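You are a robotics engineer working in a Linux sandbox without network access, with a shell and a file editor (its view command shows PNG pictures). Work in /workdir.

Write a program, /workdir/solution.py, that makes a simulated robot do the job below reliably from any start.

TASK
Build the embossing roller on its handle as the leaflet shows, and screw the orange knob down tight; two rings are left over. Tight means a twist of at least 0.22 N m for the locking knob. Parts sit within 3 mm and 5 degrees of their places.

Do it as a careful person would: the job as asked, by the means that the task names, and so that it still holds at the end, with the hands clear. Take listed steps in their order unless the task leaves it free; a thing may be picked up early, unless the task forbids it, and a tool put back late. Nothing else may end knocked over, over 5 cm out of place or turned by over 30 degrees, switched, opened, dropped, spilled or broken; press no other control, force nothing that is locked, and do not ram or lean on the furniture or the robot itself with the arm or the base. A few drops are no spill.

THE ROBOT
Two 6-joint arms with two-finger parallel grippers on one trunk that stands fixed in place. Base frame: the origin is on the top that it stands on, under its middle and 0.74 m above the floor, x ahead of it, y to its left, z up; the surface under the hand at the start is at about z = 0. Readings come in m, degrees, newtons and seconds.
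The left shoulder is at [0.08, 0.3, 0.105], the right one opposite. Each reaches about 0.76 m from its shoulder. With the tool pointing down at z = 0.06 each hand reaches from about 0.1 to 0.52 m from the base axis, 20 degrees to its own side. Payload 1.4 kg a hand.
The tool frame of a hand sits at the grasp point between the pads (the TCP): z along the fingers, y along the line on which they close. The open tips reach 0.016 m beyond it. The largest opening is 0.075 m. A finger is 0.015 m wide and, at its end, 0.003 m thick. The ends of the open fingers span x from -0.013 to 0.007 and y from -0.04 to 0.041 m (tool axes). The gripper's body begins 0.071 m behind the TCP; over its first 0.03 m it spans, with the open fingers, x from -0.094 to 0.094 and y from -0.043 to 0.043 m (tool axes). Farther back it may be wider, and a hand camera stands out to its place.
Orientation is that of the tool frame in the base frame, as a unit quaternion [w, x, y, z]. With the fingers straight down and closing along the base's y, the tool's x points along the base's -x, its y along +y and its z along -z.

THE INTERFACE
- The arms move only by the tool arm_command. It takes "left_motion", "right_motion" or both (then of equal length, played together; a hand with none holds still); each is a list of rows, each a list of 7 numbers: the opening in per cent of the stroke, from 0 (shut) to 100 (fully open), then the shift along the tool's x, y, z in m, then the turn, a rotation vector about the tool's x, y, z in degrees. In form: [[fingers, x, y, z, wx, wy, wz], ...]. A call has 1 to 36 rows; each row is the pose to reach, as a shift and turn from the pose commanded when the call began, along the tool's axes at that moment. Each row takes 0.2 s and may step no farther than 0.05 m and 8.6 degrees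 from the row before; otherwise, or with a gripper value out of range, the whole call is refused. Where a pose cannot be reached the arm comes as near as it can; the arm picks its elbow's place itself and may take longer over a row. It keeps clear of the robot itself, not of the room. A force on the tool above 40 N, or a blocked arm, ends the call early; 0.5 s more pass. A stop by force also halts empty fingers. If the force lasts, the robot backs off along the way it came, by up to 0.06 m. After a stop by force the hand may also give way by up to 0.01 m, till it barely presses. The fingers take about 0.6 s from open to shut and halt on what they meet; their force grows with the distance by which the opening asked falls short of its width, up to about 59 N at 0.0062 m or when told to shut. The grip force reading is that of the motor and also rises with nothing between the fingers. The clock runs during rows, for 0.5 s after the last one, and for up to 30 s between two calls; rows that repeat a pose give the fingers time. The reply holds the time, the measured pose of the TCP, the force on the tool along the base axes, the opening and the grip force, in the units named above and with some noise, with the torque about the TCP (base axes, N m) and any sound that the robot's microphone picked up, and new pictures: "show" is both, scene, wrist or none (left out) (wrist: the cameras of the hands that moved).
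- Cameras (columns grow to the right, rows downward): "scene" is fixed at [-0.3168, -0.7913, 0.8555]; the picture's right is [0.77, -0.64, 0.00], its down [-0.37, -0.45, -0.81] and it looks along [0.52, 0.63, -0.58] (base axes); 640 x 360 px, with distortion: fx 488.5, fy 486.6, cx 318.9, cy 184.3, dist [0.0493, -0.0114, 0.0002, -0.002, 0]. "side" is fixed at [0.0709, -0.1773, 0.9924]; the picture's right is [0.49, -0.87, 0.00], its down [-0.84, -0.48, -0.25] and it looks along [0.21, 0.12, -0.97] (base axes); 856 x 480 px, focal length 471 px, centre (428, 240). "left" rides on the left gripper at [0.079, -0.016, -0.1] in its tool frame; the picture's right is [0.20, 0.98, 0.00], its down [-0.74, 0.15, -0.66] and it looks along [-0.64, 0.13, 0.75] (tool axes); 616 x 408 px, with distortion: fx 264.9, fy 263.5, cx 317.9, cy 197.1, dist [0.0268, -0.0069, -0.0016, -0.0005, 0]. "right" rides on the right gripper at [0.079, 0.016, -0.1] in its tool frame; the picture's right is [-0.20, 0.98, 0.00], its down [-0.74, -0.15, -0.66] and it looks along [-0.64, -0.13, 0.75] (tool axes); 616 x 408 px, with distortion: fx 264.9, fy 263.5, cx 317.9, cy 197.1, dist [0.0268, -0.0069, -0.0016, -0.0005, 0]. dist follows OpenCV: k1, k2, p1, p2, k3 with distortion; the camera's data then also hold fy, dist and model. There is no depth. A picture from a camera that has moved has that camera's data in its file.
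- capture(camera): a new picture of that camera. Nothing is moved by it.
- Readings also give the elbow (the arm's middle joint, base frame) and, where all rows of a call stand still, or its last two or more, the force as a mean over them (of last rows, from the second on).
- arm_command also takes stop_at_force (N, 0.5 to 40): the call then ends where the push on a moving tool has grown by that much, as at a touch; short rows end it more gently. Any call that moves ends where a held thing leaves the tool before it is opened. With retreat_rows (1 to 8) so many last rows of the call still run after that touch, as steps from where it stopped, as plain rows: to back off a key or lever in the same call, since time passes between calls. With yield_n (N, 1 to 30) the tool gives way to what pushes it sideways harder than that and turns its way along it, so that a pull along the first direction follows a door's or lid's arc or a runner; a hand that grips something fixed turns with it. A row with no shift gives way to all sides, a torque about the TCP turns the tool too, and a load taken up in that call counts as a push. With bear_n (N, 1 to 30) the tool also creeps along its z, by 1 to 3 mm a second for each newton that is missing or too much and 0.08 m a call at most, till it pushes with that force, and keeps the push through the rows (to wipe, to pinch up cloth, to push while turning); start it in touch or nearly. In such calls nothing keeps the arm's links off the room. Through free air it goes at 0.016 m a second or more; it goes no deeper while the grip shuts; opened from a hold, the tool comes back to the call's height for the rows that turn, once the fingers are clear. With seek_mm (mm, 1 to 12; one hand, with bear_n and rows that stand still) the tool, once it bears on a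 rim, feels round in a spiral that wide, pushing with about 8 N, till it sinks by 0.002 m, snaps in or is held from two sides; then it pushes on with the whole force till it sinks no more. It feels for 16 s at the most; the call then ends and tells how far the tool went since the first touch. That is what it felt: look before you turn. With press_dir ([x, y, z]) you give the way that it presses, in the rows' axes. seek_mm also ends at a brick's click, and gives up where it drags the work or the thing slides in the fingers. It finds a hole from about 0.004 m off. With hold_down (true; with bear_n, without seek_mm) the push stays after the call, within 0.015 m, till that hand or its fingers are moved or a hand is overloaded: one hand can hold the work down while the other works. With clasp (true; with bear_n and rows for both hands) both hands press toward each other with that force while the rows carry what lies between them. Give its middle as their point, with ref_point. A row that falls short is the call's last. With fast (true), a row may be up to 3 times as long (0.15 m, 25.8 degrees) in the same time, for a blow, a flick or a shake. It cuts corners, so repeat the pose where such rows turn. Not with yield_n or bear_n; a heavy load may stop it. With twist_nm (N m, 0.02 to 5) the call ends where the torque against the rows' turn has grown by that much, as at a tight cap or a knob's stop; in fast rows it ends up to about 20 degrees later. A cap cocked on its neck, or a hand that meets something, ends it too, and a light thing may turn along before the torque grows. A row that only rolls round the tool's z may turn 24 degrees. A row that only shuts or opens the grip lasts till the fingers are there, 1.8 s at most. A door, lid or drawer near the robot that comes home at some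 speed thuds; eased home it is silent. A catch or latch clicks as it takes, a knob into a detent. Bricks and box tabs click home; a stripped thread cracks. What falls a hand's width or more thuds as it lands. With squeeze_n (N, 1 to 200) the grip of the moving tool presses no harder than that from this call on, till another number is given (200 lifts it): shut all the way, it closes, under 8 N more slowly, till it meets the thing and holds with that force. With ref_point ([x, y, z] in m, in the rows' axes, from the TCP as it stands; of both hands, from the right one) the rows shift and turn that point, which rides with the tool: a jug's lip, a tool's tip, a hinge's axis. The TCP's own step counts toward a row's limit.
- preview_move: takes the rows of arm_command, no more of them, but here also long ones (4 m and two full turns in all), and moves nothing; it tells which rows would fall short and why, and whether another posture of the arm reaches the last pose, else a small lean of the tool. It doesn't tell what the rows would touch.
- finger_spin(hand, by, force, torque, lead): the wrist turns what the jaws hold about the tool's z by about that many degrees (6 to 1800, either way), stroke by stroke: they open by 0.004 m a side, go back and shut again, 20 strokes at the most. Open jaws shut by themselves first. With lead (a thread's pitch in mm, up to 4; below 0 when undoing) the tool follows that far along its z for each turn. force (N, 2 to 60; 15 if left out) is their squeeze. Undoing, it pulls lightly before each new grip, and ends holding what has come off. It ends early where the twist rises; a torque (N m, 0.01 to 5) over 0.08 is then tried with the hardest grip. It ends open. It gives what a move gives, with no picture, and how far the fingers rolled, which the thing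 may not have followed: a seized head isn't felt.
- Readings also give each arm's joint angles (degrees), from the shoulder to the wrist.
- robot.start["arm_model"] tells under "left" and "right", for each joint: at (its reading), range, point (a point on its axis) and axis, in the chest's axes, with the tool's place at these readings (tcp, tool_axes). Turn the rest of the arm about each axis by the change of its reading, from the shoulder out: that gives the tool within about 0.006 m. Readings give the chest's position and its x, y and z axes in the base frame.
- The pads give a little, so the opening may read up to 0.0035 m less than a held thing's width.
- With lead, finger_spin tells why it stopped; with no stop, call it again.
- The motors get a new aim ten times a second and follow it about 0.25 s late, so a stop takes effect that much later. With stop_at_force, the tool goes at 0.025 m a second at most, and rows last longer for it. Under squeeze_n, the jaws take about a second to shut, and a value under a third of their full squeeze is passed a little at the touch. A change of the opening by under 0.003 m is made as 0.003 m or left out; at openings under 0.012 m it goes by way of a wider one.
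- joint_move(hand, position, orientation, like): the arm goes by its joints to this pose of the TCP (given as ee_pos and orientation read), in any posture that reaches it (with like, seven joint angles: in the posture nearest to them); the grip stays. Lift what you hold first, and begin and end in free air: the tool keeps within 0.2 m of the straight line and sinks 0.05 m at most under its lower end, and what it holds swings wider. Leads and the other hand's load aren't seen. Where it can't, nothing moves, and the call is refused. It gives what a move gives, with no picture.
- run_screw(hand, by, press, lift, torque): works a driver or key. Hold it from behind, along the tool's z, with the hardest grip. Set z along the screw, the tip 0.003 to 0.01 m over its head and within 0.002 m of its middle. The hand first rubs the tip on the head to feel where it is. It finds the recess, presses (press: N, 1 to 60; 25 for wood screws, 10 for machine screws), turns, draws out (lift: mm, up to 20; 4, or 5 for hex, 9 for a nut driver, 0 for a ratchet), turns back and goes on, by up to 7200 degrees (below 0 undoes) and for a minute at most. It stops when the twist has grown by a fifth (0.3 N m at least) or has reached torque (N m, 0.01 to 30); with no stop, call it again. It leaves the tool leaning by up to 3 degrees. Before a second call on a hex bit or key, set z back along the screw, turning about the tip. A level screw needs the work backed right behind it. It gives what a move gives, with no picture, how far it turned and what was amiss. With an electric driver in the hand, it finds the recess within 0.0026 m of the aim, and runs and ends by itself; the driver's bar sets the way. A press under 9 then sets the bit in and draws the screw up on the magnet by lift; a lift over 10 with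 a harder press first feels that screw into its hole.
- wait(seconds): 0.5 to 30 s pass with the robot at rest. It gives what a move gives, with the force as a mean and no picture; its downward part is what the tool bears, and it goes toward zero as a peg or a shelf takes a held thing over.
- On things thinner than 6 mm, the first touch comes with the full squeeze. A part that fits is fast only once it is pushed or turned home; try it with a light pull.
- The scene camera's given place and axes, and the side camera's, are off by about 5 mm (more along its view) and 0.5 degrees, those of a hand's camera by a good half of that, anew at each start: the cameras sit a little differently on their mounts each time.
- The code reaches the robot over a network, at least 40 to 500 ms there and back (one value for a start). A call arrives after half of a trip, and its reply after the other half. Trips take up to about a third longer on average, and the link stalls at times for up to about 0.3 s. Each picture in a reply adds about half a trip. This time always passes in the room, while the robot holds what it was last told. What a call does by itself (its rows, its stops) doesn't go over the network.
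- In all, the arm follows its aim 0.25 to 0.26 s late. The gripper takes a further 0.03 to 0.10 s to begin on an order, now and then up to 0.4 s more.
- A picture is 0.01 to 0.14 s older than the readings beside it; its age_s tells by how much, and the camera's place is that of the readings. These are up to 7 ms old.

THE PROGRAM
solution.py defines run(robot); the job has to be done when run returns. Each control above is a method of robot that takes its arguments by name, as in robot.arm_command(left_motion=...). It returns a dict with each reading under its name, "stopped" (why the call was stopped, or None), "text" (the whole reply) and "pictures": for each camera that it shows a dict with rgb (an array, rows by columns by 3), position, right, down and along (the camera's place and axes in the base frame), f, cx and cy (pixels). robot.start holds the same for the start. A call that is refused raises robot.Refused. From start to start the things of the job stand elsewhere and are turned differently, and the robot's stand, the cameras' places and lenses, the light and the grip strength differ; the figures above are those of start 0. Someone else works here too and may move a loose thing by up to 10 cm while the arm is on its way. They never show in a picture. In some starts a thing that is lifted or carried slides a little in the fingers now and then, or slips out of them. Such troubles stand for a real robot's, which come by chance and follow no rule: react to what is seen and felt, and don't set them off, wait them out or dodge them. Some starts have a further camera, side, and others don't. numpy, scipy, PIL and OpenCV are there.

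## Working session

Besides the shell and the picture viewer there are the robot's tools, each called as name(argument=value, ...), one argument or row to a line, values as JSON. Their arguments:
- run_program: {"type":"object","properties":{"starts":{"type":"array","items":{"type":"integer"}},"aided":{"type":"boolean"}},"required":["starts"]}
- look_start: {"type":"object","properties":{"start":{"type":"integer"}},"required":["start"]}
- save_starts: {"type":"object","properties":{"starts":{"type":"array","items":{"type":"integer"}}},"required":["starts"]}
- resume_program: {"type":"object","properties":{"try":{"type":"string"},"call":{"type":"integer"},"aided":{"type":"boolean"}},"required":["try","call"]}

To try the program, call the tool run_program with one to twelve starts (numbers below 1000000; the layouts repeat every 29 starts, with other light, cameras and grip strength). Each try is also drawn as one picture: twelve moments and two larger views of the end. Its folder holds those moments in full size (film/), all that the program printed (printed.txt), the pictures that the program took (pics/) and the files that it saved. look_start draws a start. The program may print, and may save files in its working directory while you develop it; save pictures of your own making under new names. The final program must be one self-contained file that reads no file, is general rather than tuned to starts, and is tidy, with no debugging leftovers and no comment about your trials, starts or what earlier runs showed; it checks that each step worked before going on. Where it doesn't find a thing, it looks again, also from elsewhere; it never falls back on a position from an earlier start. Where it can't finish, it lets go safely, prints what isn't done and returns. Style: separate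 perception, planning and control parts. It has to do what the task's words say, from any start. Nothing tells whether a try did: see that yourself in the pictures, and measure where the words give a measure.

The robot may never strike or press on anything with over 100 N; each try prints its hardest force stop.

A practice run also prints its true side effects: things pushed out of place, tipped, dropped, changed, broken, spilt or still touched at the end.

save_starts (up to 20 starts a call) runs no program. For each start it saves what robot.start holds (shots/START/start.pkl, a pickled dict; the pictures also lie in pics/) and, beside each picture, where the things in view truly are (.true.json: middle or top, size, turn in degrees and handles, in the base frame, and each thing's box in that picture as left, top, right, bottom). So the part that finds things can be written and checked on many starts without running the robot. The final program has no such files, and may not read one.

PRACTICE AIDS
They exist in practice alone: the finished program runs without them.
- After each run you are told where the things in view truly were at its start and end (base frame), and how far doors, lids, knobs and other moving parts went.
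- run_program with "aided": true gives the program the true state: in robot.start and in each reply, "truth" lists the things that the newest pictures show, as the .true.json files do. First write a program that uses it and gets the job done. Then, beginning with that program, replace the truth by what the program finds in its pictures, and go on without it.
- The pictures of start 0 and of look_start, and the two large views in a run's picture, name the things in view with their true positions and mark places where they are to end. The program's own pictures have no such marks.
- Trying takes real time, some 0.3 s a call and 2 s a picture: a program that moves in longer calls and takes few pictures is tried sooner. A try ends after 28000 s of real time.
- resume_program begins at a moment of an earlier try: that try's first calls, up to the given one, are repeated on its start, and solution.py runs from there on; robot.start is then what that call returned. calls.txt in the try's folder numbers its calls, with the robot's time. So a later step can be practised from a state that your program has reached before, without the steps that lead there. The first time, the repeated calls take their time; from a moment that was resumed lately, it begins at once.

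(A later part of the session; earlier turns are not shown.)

View /workdir/dev/m.png

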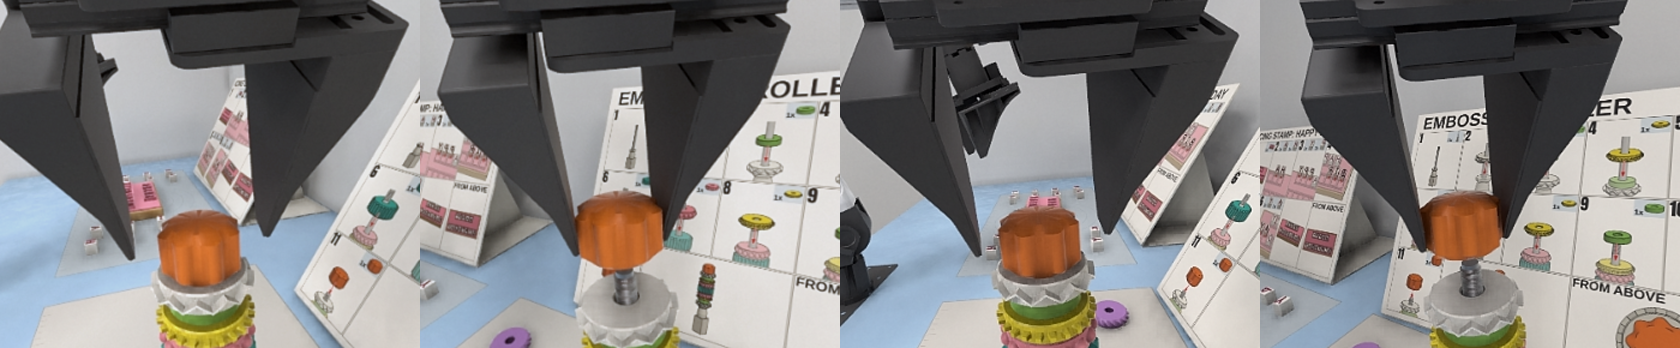

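```bash
cd /workdir; ls; wc -l src/*; cat src/50_job.py
```

```text
dev
pics
runs
shots
solution.py
src
start0
   50 src/00_head.py
  120 src/10_geometry.py
  285 src/20_perception.py
  115 src/25_close.py
  259 src/30_planning.py
  168 src/40_control.py
  540 src/50_job.py
 1537 total
# ======================================================================== the job

# places to look from: heading, radius, height and pitch about the arm's base
SURVEY = ((0, 0.2, 0.14, -3), (35, 0.2, 0.14, -3), (70, 0.2, 0.14, -3), (70, 0.3, 0.19, 12),
          (40, 0.3, 0.19, 12), (10, 0.3, 0.19, 12), (42, 0.3, 0.24, 30), (45, 0.2, 0.2, 25))
WIDER_SURVEY = ((95, 0.22, 0.16, 0), (88, 0.4, 0.2, 28), (20, 0.42, 0.2, 30),
                (-30, 0.32, 0.19, 15), (-35, 0.22, 0.16, 0))
GAP = 0.012             # between a part and the rod's tip while they are lined up
RING_AHEAD = 0.0016     # a held ring lies this much farther out than the finger's outline has it
KNOB_SEATED = 0.0123    # the knob's gap is wider than this only while it stands on the rod's tip
KNOB_DOWN = 0.0035      # and narrower than this once it bears on the rings
MOST_TURNS = 11
CARRYING_GRIP = 40      # N
TURNING_GRIP = 24       # N; in a brisk stroke the fingers slip on the knob before they can strain its thread
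LOOSE = 0.2             # N m as read; a knob that runs free stays under this
TIGHT = 0.55            # N m as read, for a true twist of about twice the least that is asked


@dataclass
class Hold:
    """A part in a hand."""
    arm: Arm
    kind: str
    pitch: float
    width: float
    top: np.ndarray     # the middle of the part's top, in tool axes; the jaws centre it

    def foot(self):
        position, axes = self.arm.pose
        return position + axes @ self.top - KINDS[self.kind].height * UP

    @property
    def lost(self):
        return self.arm.width < self.width - 0.012

    def sound(self, view):
        """Whether the part still sits in the fingers as it was taken."""
        position, axes = self.arm.pose
        expected = position + axes @ self.top
        seen = None if self.lost else top_middle(view, self.kind, expected)
        if seen is None:
            return False
        slip = abs((seen - expected) @ unit(np.cross(expected - view.position, axes[:, 1])))
        note("slid", slip * 1e3, self.arm.width)  #dev
        return slip < 0.0025

    def offset(self, view):
        """How far the part lies from its place by the readings, in a view from the side; None if unseen."""
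        seen = None if KINDS[self.kind].hue is None else part_offset(view, self.kind, self.foot())
        if seen is not None:
            return seen
        position, axes = self.arm.pose
        seen = finger_offset(view, position, axes, self.width)
        return None if seen is None else seen + RING_AHEAD * unit(axes[:, 2] * [1, 1, 0])


class Job:
    def __init__(self, robot):
        self.arms = [Arm(robot, Body(robot.start, side)) for side in SIDES]
        self.table = Table([arm.body for arm in self.arms])
        self.hold = None
        self.twist = None       # with which the knob was tightened
        self.rod_sightings = {side: [] for side in SIDES}

    def arm_of(self, body):
        return next(arm for arm in self.arms if arm.body is body)

    def other(self, arm):
        return next(other for other in self.arms if other is not arm)

    # ------------------------------------------------------------ getting about

    def travel(self, arm, goal):
        if goal is None:
            raise Unfinished(f"the {arm.side} hand can't reach that far")
        for _ in range(3):
            route = self.table.route(arm.body, arm.q, goal, max(arm.opening, 0.045), self.other(arm).spheres())
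            if not arm.move(route) or np.abs(arm.q - goal).max() < 3:
                return
        raise Unfinished(f"the {arm.side} arm is held up on its way")

    def park(self, arm):
        goal = arm.body.polar(*PARKED)
        if np.abs(arm.q - goal).max() > 5:
            self.travel(arm, goal)

    def rise(self, arm, height=HOVER):
        arm.slide(arm.pose[0] + height * UP)

    def let_go(self, arm, kind):
        """Open the hand at the rod and draw it back."""
        arm.grip(opening_for(kind))
        self.hold = None
        position, axes = arm.pose
        arm.slide(position - 0.07 * unit(axes[:, 2] * [1, 1, 0]) + 0.01 * UP)

    # ------------------------------------------------------------------ looking

    def survey(self):
        """Look the table over with both hands: it calibrates the arms and charts the rod and the parts."""
        views = []
        for aside in (0, 15):
            for arm in self.arms:
                for heading, *rest in SURVEY:
                    arm.move([arm.body.polar(heading - aside, *rest)])
                    views.append(arm.look())
                arm.move([arm.body.polar(*PARKED)])
            keep("survey", views)  #dev
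            if calibrate(self.table.bodies, views):
                self.table.rod = find_rod(views)
            if self.table.rod is not None:
                return self.chart(views)
        raise Unfinished("the rings and the handle's rod are not to be seen")

    def sightings(self, view):
        return [s for s in find_parts(view) if s.point[0] < self.table.rod[0] + LEAFLET_GAP]

    def chart(self, views):
        groups = gather([s for view in views for s in self.sightings(view)], 0.02)
        self.table.parts = [Part(group[0].kind, group[0].point[:2]) for group in groups]
        note("parts", [(p.kind, p.place.round(3).tolist()) for p in self.table.parts])  #dev

    def look_round(self):
        """Chart the parts anew, from more places."""
        views = []
        for arm in self.arms:
            self.park(self.other(arm))
            other = self.other(arm).spheres()
            for pose in SURVEY + WIDER_SURVEY:
                goal = arm.body.polar(*pose)
                if goal is not None and self.table.clearance(arm.body, goal, STROKE, other=other) > ROOM:
                    arm.opening = STROKE
                    self.travel(arm, goal)
                    views.append(arm.look())
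        keep("round", views)  #dev
        self.chart(views)

    def notice(self, view, wanted, floor):
        """Bring the chart up to date with a picture; True if the wanted part is in it."""
        seen = False
        for sighting in self.sightings(view):
            if sighting.steepness < 0.4:
                continue
            place = view.at_height(sighting.pixel, floor + KINDS[sighting.kind].height)[:2]
            known = [part for part in self.table.parts
                     if part.kind == sighting.kind and np.linalg.norm(part.place - place) < 0.03]
            if not known:
                note("new part", sighting.kind, place)  #dev
                self.table.parts.append(Part(sighting.kind, place))
            elif wanted in known:
                wanted.place, seen = place, True
        return seen

    # ------------------------------------------------------- taking and setting

    def approach(self, arm, part, grasp):
        """Bring the open hand over a part; False if the part is gone or the grasp no longer fits."""
        self.park(self.other(arm))
        arm.opening = opening_for(part.kind)
        self.travel(arm, grasp.posture(part.place, HOVER))
        planned, view = part.place, arm.look()
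        keep("hover_" + part.kind, view)  #dev
        if not self.notice(view, part, arm.floor):
            note("NOT SEEN")  #dev
            print(f"The {part.kind} no longer lies where it was seen.")
            self.table.parts.remove(part)
            return False
        ends = [grasp.posture(part.place, lift) for lift in (0, HOVER)]
        note("seen", (part.place - planned) * 1e3)  #dev
        return (np.linalg.norm(part.place - planned) < 0.015 and ends[0] is not None and ends[1] is not None
                and self.table.clearance(arm.body, np.linspace(*ends, 4), arm.opening, part).min() > -0.006)

    def between_fingers(self, arm, kind, place):
        """The middle of a part's top while the fingertips rest on the table; None if it isn't there."""
        view = arm.look()
        keep("low_" + kind, view)  #dev
        position, axes = arm.pose
        level = (position + axes @ FINGERTIP)[2] + KINDS[kind].height
        seen = [s.view.at_height(s.pixel, level) for s in find_parts(view) if s.kind == kind]
        guess = min([point for point in seen if np.linalg.norm(point[:2] - place) < 0.02],
                    key=lambda point: np.linalg.norm(point[:2] - place), default=np.r_[place, level])
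        ahead = unit((guess - view.position) * [1, 1, 0])
        tops = (top_middle(view, kind, guess + step * ahead) for step in (0, -0.004, 0.004, -0.008, 0.008))
        return next((top for top in tops if top is not None), None)

    def straddle(self, arm, part, grasp):
        """Set the open fingers down on the table on both sides of a part; False if that fails."""
        low = grasp.position(part.place, arm.floor + 0.014)
        arm.slide(low + 0.005 * UP, grasp.axes)
        arm.settle(low)
        for _ in range(4):
            above = arm.aim
            arm.sink(0.035, 0.003)
            arm.relax()
            position, axes = arm.pose
            height = (position + axes @ FINGERTIP)[2]
            arm.floor = np.clip((arm.floor + height) / 2, -0.006, 0.006)
            top = self.between_fingers(arm, part.kind, part.place)
            if top is None:
                note("NOT BETWEEN FINGERS")  #dev
                return False
            part.place = top[:2]
            miss = grasp.position(part.place)[:2] - position[:2]
            note("touch z", height * 1e3, "miss", miss @ turn([0, 0, grasp.heading])[:2, :2] * 1e3)  #dev
            if np.all(np.abs(miss @ turn([0, 0, grasp.heading])[:2, :2]) < [0.003, 0.005]):
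                return True
            arm.send(np.linspace(arm.aim, above, 4)[1:])
            arm.correct(np.r_[0.9 * miss, 0])
        return False

    def pick(self, part, grasp):
        """Take a part from the table; False if it has to be looked for or planned anew."""
        arm, kind = self.arm_of(grasp.body), part.kind
        note("pick", kind, part.place, arm.side, grasp.heading - arm.body.chain.heading(part.place), grasp.pitch, grasp.cost)  #dev
        if not self.approach(arm, part, grasp):
            return False
        planned = part.place
        if self.straddle(arm, part, grasp):
            width = arm.grip(0, squeeze_n=CARRYING_GRIP)
            position, axes = arm.pose
            middle = (position + axes @ FINGERTIP)[:2]
            ahead = turn([0, 0, grasp.heading])[:2, 0]
            top = self.between_fingers(arm, kind, middle + ahead * (ahead @ (part.place - middle)))
            note("width", width, "ahead", top is not None and (top[:2] - middle) @ ahead * 1e3)  #dev
            if top is not None and -0.0065 < width - 2 * KINDS[kind].radius < 0.003:
                position, axes = arm.pose
                self.hold = Hold(arm, kind, grasp.pitch, width, axes.T @ (top - position) * [1, 0, 1])
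                self.table.parts.remove(part)
            else:
                arm.grip(opening_for(kind))
        if self.hold is None:
            print(f"The fingers did not get the {kind}.")
            self.table.failures.append((grasp, planned))
        self.rise(arm)
        return self.hold is not None

    def set_down(self):
        """Put the held part in an open place; if it has fallen, find out where it lies."""
        hold, arm = self.hold, self.hold.arm
        if not hold.lost:
            part, grasp = self.table.free_spot(arm.body, hold.pitch, hold.kind)
            note("set down", part)  #dev
            self.park(self.other(arm))
            self.travel(arm, grasp.posture(part.place, HOVER))
        if hold.lost:
            note("LOST", hold.kind)  #dev
            print(f"The {hold.kind} has slipped out of the hand.")
            self.hold = None
            self.look_round()
            return
        arm.slide(grasp.position(part.place, arm.floor + 0.016), grasp.axes)
        arm.sink(0.03, 0.003)
        arm.relax()
        arm.grip(opening_for(hold.kind))
        self.hold = None
        self.table.parts.append(part)
        self.rise(arm)

    def bring_out(self, part, grasp):
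        """Move a part that can't go straight onto the rod to an open place."""
        if grasp is None:
            raise Unfinished(f"the {part.kind} lies where no hand can take it")
        if self.pick(part, grasp):
            self.set_down()

    def free_the_back(self):
        """Bring out the parts that the growing roller would hem in."""
        built = Table(self.table.bodies)
        built.rod, built.stack, built.failures = self.table.rod, LEAFLET_ORDER, self.table.failures
        for _ in range(8):
            built.parts = self.table.parts
            near = [part for part in built.parts
                    if part.kind != "rope" and np.linalg.norm(part.place - built.rod) < 0.13]
            hemmed = [part for part in near if (grasp := built.grasp_for_rod(part)) is None or grasp.cost > 2.5]
            options = [(part, grasp) for part in hemmed if (grasp := self.table.any_grasp(part))]
            if not options:
                return
            self.bring_out(*min(options, key=lambda option: option[1].cost))

    def fetch(self, kind):
        """Take a part of this kind in a grasp that can bring it onto the rod."""
        for _ in range(10):
            if all(part.kind != kind for part in self.table.parts):
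                self.look_round()
            parts = [part for part in self.table.parts if part.kind == kind]
            if not parts:
                raise Unfinished(f"no {kind} is to be seen on the table")
            direct = [(grasp.cost, part, grasp, self.pick)
                      for part in parts if (grasp := self.table.grasp_for_rod(part))]
            relayed = [(grasp.cost + 2, part, grasp, self.bring_out)
                       for part in parts if (grasp := self.table.any_grasp(part))]
            if not direct + relayed:
                raise Unfinished(f"the {kind} lies where no hand can take it")
            _, part, grasp, take = min(direct + relayed, key=lambda option: option[0])
            take(part, grasp)
            if self.hold:
                return
        raise Unfinished(f"no {kind} could be taken from the table")

    # ------------------------------------------------------------- onto the rod

    def over_rod(self):
        """Bring the held part over the rod and the other hand's camera to its side; False if it has slid."""
        arm, helper, rod = self.hold.arm, self.other(self.hold.arm), self.table.rod
        grasp = Grasp(arm.body, arm.body.chain.heading(rod), self.hold.pitch, 0.0)
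        self.travel(arm, grasp.posture(rod, ROD_TOP + 0.025))
        view = arm.look()
        keep("high_" + self.hold.kind, (view, self.hold.top))  #dev
        if not self.hold.sound(view):
            return False
        helper.opening = STROKE
        self.travel(helper, self.table.watch(arm.body, arm.spheres()))
        arm.slide(grasp.position(rod, ROD_TOP + GAP + 0.003), grasp.axes, pace=0.01)
        arm.correct(np.zeros(3))
        return True

    def steadied(self, arm, seen):
        """The rod's offset as the holding hand sees it, or its usual one if this sighting is out of line."""
        earlier = self.rod_sightings[arm.side]
        usual = np.median(earlier, 0) if earlier else np.zeros(3)
        if seen is None:
            return usual
        if self.hold.kind != "knob":
            earlier.append(seen)
        return seen if len(earlier) < 3 or np.linalg.norm(seen - usual) < 0.003 else usual

    def misalignment(self):
        """The shift that brings the held part's bore over the rod's tip; None if the part has slid."""
        hold, arm, tip = self.hold, self.hold.arm, np.r_[self.table.rod, ROD_TOP]
        own, side = arm.look(), self.other(arm).look()
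        keep("own_" + hold.kind, (own, side, hold.top, hold.width, tip, self.table.stack_top))  #dev
        if not hold.sound(own):
            return None
        foot = hold.foot()
        lowest = self.table.stack_top + 0.003
        across = [facing(view, tip) for view in (own, side)]
        misses = [(tip - foot + self.steadied(arm, rod_offset(own, tip, lowest))) @ across[0], (tip - foot) @ across[1]]
        rod_seen, part_seen = rod_offset(side, tip, lowest), hold.offset(side)
        if rod_seen is not None and part_seen is not None:
            misses[1] += (rod_seen - part_seen) @ across[1]
        shift = np.linalg.solve([*across, UP], [*misses, ROD_TOP + GAP - foot[2]])
        note("shift", shift * 1e3, "true", spy_truth(hold.kind))  #dev
        return shift

    def lower(self):
        """Lower the held part over the rod's tip; True if it has gone on."""
        arm = self.hold.arm
        arm.send(np.linspace(arm.aim, arm.shifted(arm.aim, -UP * (self.hold.foot()[2] - ROD_TOP - 0.005)), 4)[1:])
        if self.hold.kind != "knob":
            return not arm.sink(self.hold.foot()[2] - ROD_TOP + 0.012, 0.006)
        arm.sink(self.hold.foot()[2] - ROD_TOP + 0.018, 0.006)
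        view = self.other(arm).look()
        keep("gap", view)  #dev
        gap = knob_gap(view, np.r_[self.table.rod, self.table.stack_top])
        note("knob gap", gap, spy_truth("knob"))  #dev
        return gap is not None and gap < KNOB_SEATED

    def seat(self):
        """Centre the held part on the rod and lower it; False if it has slid or won't go on."""
        if not self.over_rod():
            return False
        arm = self.hold.arm
        ahead = turn([0, 0, arm.body.chain.heading(self.table.rod)])[:, 0]
        for trial in (0, -0.002, 0.002, -0.004, 0.004):
            for _ in range(6):
                shift = self.misalignment()
                if shift is None:
                    return False
                shift += trial * ahead
                if np.linalg.norm(shift[:2]) < 0.0012 and abs(shift[2]) < 0.004:
                    break
                arm.correct(0.85 * shift)
            start = arm.aim
            if self.lower():
                return True
            note("BLOCKED", self.hold.foot())  #dev
            arm.send(np.linspace(arm.aim, start, 5)[1:])
            arm.correct(np.zeros(3))
        return False

    def put_back(self):
        print(f"The {self.hold.kind} could not be seated on the rod.")
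        note("NOT SEATED", "lost" if self.hold.lost else "slid")  #dev
        self.rise(self.hold.arm, 0.012)
        self.set_down()

    def slip_on(self):
        """Carry the seated ring down the rod and let it go."""
        hold, arm = self.hold, self.hold.arm
        drop = hold.foot()[2] - max(self.table.stack_top + 0.003, ROD_TOP - 0.07)
        if drop > 0:
            arm.send([arm.shifted(arm.aim, -UP * depth) for depth in np.linspace(0, drop, int(drop / 0.004) + 2)[1:]])
        self.let_go(arm, hold.kind)

    def close_ups(self, arms):
        """Pictures of the roller's top from close by, from one hand after the other."""
        for arm in arms:
            heading = arm.body.chain.heading(self.table.rod)
            place = self.table.rod - 0.07 * turn([0, 0, heading])[:2, 0]
            goal = Grasp(arm.body, heading, 30, 0.0).posture(place, max(self.table.stack_top, 0.13) + 0.01)
            if goal is None:
                continue
            if np.linalg.norm(arm.body.pose(goal)[0] - arm.pose[0]) > 0.02:
                self.park(self.other(arm))
                self.travel(arm, goal)
            note("close up", arm.side)  #dev
            yield arm.look()

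    def mount(self, kind):
        """Bring a ring of this kind onto the rod, and see that it lies on the stack."""
        for _ in range(6):
            self.fetch(kind)
            arm, seat = self.hold.arm, np.r_[self.table.rod, self.table.stack_top]
            seated = self.seat()
            if seated:
                self.slip_on()
            else:
                self.put_back()
            views = self.close_ups([arm, self.other(arm)] if seated else [arm])
            if any(ring_on_rod(view, kind, seat) for view in views):
                self.table.stack.append(kind)
                note("MOUNTED", kind, spy_truth(kind))  #dev
                return
            if seated:
                print(f"The {kind} is not seen on the stack.")
                self.look_round()
        raise Unfinished(f"the {kind} ring would not go onto the rod")

    # ----------------------------------------------------------------- the knob

    def tighten(self, arm, postures):
        """Turn the knob on in small steps with the hardest grip; True once the twist is there."""
        arm.grip(0, squeeze_n=200)
        twists = []
        for before, posture in zip(postures, postures[1:]):
            arm.send([posture + arm.lead(10 * (posture - before))] * 3)
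            twists.append(arm.twist)
            note("tighten", arm.twist, arm.width, arm.read("ft_force"), (arm.pose[0] - arm.body.pose(posture)[0]).round(4) * 1e3)  #dev
            if arm.twist > TIGHT or sum(twist > 0.7 * TIGHT for twist in twists) > 5:
                self.twist = max(twists)
                return True
            if len(twists) > 5 and arm.twist < LOOSE:
                break
        return False

    def screw_down(self):
        """Turn the seated knob in strokes about the rod until it is tight; False if it has come off."""
        arm, foot = self.hold.arm, self.hold.foot()
        self.park(self.other(arm))
        turning, start = self.table.sweep(arm.body, foot[:2], foot[2] - 0.004, self.hold.pitch)
        returning = np.array([arm.shifted(posture, 0.003 * UP) for posture in turning[::-1]])
        note("sweep", len(turning), start)  #dev
        arm.follow(turning[start:])
        self.hold, snug = None, False
        for _ in range(int(MOST_TURNS * 360 / (SWEEP_STEP * (len(turning) - 1)))):
            arm.grip(opening_for("knob"))
            at = min(np.linalg.norm(returning - arm.q, axis=1).argmin(), len(returning) - 2)
            arm.swing(returning[at:])
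            if snug: keep("snug", arm.look())  #dev
            if snug:
                if self.tighten(arm, turning):
                    arm.relax()
                    self.let_go(arm, "knob")
                    return True
                snug = arm.twist > LOOSE
            elif arm.grip(0, squeeze_n=TURNING_GRIP) > 1.3 * KINDS["knob"].radius:
                snug = bool(arm.swing(turning, twist_nm=0.2)) or arm.twist > LOOSE
            else:
                note("KNOB GONE")  #dev
                self.let_go(arm, "knob")
                return False
            note("stroke", snug, arm.twist, arm.width, arm.read("ft_force"), (arm.pose[0] - arm.body.pose(turning[-1])[0]).round(4) * 1e3)  #dev
        self.let_go(arm, "knob")
        raise Unfinished("the knob turns without getting tight")

    def lock(self):
        """Bring the knob onto the rod, screw it tight, and see that it bears on the rings."""
        seat = np.r_[self.table.rod, self.table.stack_top]
        for _ in range(6):
            self.fetch("knob")
            arm = self.hold.arm
            if not self.seat():
                self.put_back()
            elif self.screw_down():
                gaps = (knob_gap(view, seat) for view in self.close_ups([arm, self.other(arm)]))
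                if any(gap is not None and gap < KNOB_DOWN for gap in gaps):
                    return
                raise Unfinished("the knob is tight, but it is not seen to be down on the rings")
        raise Unfinished("the knob would not go onto the rod")

    # ------------------------------------------------------------------- in all

    def assemble(self):
        self.free_the_back()
        for kind in LEAFLET_ORDER[len(self.table.stack):]:
            self.mount(kind)
            ck()  #dev
        self.lock()

    def build(self):
        """Do the job; after a hitch, clear up, look the table over and go on from there."""
        self.survey()
        ck()  #dev
        for _ in range(2):
            try:
                return self.assemble()
            except Unfinished as reason:
                note("HITCH", traceback.format_exc())  #dev
                if self.twist is not None:
                    raise
                print(f"Starting this step anew: {reason}.")
                self.stand_clear()
                self.look_round()
        return self.assemble()

    def stand_clear(self):
        """Put down what is held, and take the open hands away."""
        if self.hold:
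            with suppress(Unfinished):
                self.put_back()
        for arm in self.arms:
            if not (self.hold and self.hold.arm is arm):
                arm.grip(STROKE)
            if self.table.rod is not None:
                with suppress(Unfinished):
                    self.park(arm)


def run(robot):
    job = Job(robot)
    spy.job = job  #dev
    try:
        job.build()
        print(f"The roller is built and its knob is tight; the twist read {job.twist:.2f} N m.")
    except (Unfinished, robot.Refused) as reason:
        note("UNFINISHED", traceback.format_exc())  #dev
        left = [*LEAFLET_ORDER[len(job.table.stack):], "knob"]
        print(f"Stopped: {reason}. Not done: {', '.join(left)}.")
    with suppress(robot.Refused):
        job.stand_clear()
```

```bash
cd /workdir; cat src/00_head.py src/40_control.py
```

```text
"""Build the embossing roller on its handle and screw the locking knob tight.

The arms reach over the rod only with the hand pitched outward, so every part is
taken from the table at that pitch, and the knob is turned in strokes about the rod.
Lengths are in metres and angles in degrees, unless a name says otherwise.
"""
import colorsys
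import heapq
from contextlib import suppress
from dataclasses import dataclass

import cv2
import numpy as np
from scipy.optimize import least_squares
from scipy.spatial.transform import Rotation

# ======================================================================== the kit


@dataclass(frozen=True)
class Kind:
    height: float
    radius: float       # over the teeth
    face: float         # radius of the flat top
    hue: float | None   # None for white


KINDS = {
    "zigzag": Kind(0.010, 0.0225, 0.020, None),
    "spacer": Kind(0.009, 0.016, 0.016, 90),
    "stitch": Kind(0.009, 0.0225, 0.020, 53),
    "pearl": Kind(0.012, 0.0225, 0.020, 350),
    "fluted": Kind(0.020, 0.0225, 0.020, 175),
    "rope": Kind(0.012, 0.0225, 0.020, 280),
    "knob": Kind(0.024, 0.018, 0.016, 22),
}
LEAFLET_ORDER = ("zigzag", "spacer", "stitch", "pearl", "fluted",
                 "pearl", "stitch", "spacer", "zigzag")
ROD_RADIUS = 0.0046
ROD_TOP = 0.201
COLLAR_TOP = 0.087
KNOB_PROFILE = ((0.016, 0.0), (0.0176, 0.002), (0.0176, 0.017), (0.013, 0.021), (0.003, 0.024))    # radius, height
SIDES = ("right", "left")
UP = np.array([0.0, 0.0, 1.0])


class Unfinished(Exception):
    """A step could not be done."""


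# ======================================================================== control


class Arm:
    """Drives one arm through postures and keeps track of the pose that it has commanded."""

    def __init__(self, robot, body):
        self.robot, self.body, self.side = robot, body, body.side
        self.reading = robot.start
        self.aim = self.q
        self.opening = STROKE
        self.floor = 0.0    # the height at which this hand has found the table
        # how far each joint rests behind its command, after moving up and after moving down
        self.lag = np.outer([1, -1], [0.3, 1.1, 1.0, 1.0, 0.7, 0.5])

    def read(self, name):
        return np.array(self.reading[f"{self.side}_{name}"], float)

    @property
    def q(self):
        """The joint readings, refined by the finer reading of the tool's place."""
        q = self.read("joint angles")[JOINTS]
        at, _, points, directions = self.body.chain.frames(q)
        return q + np.degrees(np.linalg.pinv(np.cross(directions, at - points).T) @ (self.read("ee_pos") - at))

    @property
    def pose(self):
        return self.body.pose(self.q)

    def spheres(self):
        return arm_spheres(self.body, self.q, STROKE)

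    def look(self):
        self.send([self.aim], show="wrist")
        return View(self.reading["pictures"][self.side], self.body, self.q)

    def send(self, aims, **options):
        """Command these postures, one a row; returns why the arm didn't get there, if it didn't."""
        aims = np.clip(aims, *(self.body.chain.limits + [0.2, -0.2]).T)
        aims = np.concatenate([np.linspace(a, b, self.row_count(np.array([a, b]), 0.045) + 1)[1:]
                               for a, b in zip([self.aim, *aims], aims)])
        for first in range(0, len(aims), 36):
            position, axes = self.body.chain.pose(self.aim)
            places, turns = self.body.chain.pose(aims[first:first + 36])
            opening = np.full(len(places), np.clip(100 * self.opening / STROKE, 0, 100))
            rows = np.c_[opening, (places - position) @ axes, turn_vector(axes.T @ turns)]
            self.reading = self.robot.arm_command(**{f"{self.side}_motion": rows.tolist()}, **options)
            if self.reading["stopped"]:
                self.aim = self.q
                return self.reading["stopped"]
            if "out of reach" in self.reading["text"]:
                self.take_up_aim()
                return "out of reach"
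            self.aim = aims[first + len(places) - 1]
        return None

    def take_up_aim(self):
        """Make the present pose the commanded one."""
        self.aim = self.q
        with suppress(self.robot.Refused):
            self.reading = self.robot.joint_move(
                hand=self.side, position=self.read("ee_pos").tolist(),
                orientation=self.read("orientation").tolist(), like=self.read("joint angles").tolist())

    def lead(self, motion):
        """What to add to a posture so that joints which move this way come to rest on it."""
        return np.where(motion > 0.1, self.lag[0], np.where(motion < -0.1, self.lag[1], self.lag.mean(0)))

    def row_count(self, postures, pace):
        places, axes = self.body.chain.pose(postures)
        longest = np.linalg.norm(np.diff(places, axis=0), axis=1).max() / pace
        widest = np.linalg.norm(turn_vector(axes[1:] @ axes[:-1].transpose(0, 2, 1)), axis=1).max() / 7.5
        return int((len(postures) - 1) * max(longest, widest)) + 1

    def glide(self, postures, pace):
        """Commands that take up the joints' friction, then ease through the postures."""
        path = postures + self.lead(np.gradient(postures, axis=0) * (len(postures) - 1))
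        count = int(1.6 * self.row_count(path, pace)) + 2
        stations = (len(path) - 1) * (1 - np.cos(np.linspace(0, np.pi, count + 1))) / 2
        return list(np.array([np.interp(stations, range(len(path)), joint) for joint in path.T]).T)

    def follow(self, postures, pace=0.02, **options):
        aims = self.glide(postures, pace)
        return self.send(aims + aims[-1:], **options)

    def swing(self, postures, **options):
        """Go through closely spaced postures at an even, brisk rate."""
        path = postures + self.lead(np.gradient(postures, axis=0) * 10)
        return self.send([*path[:-1:3], path[-1], path[-1]], **options)

    def move(self, route):
        """Go through postures by straight joint moves, and learn the friction from the last one."""
        stops = [self.q, *route]
        aims = [aim for start, end in zip(stops, stops[1:]) for aim in self.glide(np.linspace(start, end, 13), 0.04)]
        stopped = self.send(aims + aims[-1:])
        if not stopped:
            motion = stops[-1] - stops[-2]
            self.lag += 0.4 * (self.aim - self.q - self.lag) * [motion > 3, motion < -3]
        note("move", self.side, "err", (self.pose[0] - self.body.pose(route[-1])[0]) * 1e3, (self.q - route[-1]).round(2))  #dev
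        return stopped

    def line(self, position, axes=None):
        """Postures along the straight line from the hand's present pose to another, as far as it reaches."""
        start, start_axes = self.pose
        twist = np.zeros(3) if axes is None else turn_vector(axes @ start_axes.T)
        postures = [self.q]
        for t in np.linspace(0, 1, 7)[1:]:
            posture = self.body.solve(start + t * (position - start), turn(t * twist) @ start_axes, postures[-1], -5)
            postures.append(postures[-1] if posture is None else posture)
        return np.array(postures)

    def slide(self, position, axes=None, pace=0.02):
        self.follow(self.line(position, axes), pace)
        note("slide", self.side, "err", (self.pose[0] - position) * 1e3, "F", self.read("ft_force"))  #dev

    def shifted(self, aim, shift):
        position, axes = self.body.pose(aim)
        posture = self.body.solve(position + shift, axes, aim, -5)
        if posture is None:
            raise Unfinished(f"the {self.side} hand can't reach that far")
        return posture

    def correct(self, shift):
        """Shift the hand finely: every joint backs off and comes in from one side, so its lag repeats."""
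        aim = self.shifted(self.aim, shift)
        upward = np.sign(aim - self.shifted(aim, -0.01 * UP))
        away = aim + np.r_[1.2, upward[1:4] * [3.3, 6.0, 3.5], 2.5, 2.5]
        self.send([*np.linspace(self.aim, away, 4)[1:], away, *np.linspace(away, aim, 8)[1:], aim])

    def settle(self, position):
        """Bring the hand to a place by its readings, to within a millimetre or two."""
        self.correct(np.zeros(3))
        for _ in range(2):
            error = position - self.pose[0]
            note("settle", error * 1e3)  #dev
            if np.linalg.norm(error * [1, 1, 0.3]) < 0.002:
                break
            self.correct(error)

    def sink(self, depth, give):
        """Go down in small steps; True if something holds the hand up by more than `give`."""
        height = self.pose[0][2]
        for lower in np.linspace(0, depth, int(np.ceil(depth / 0.003)) + 1)[1:]:
            self.send([self.shifted(self.aim, -UP * depth / np.ceil(depth / 0.003))] * 2)
            note("sink", lower * 1e3, (self.pose[0][2] - height + lower) * 1e3, self.read("ft_force"))  #dev
            if self.pose[0][2] - (height - lower) > give:
                return True
        return False

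    def relax(self):
        """Stop pressing, and stay."""
        self.send([self.q + 0.6 * self.lead(self.aim - self.q)] * 2)

    def grip(self, opening, **options):
        self.opening = opening
        self.send([self.aim] * 2, **options)
        return self.width

    @property
    def width(self):
        return float(self.read("gripper_width"))

    @property
    def twist(self):
        """The torque against a clockwise turn about the vertical, with about 0.08 N m of friction in it."""
        return float(self.read("moment")[2])
```

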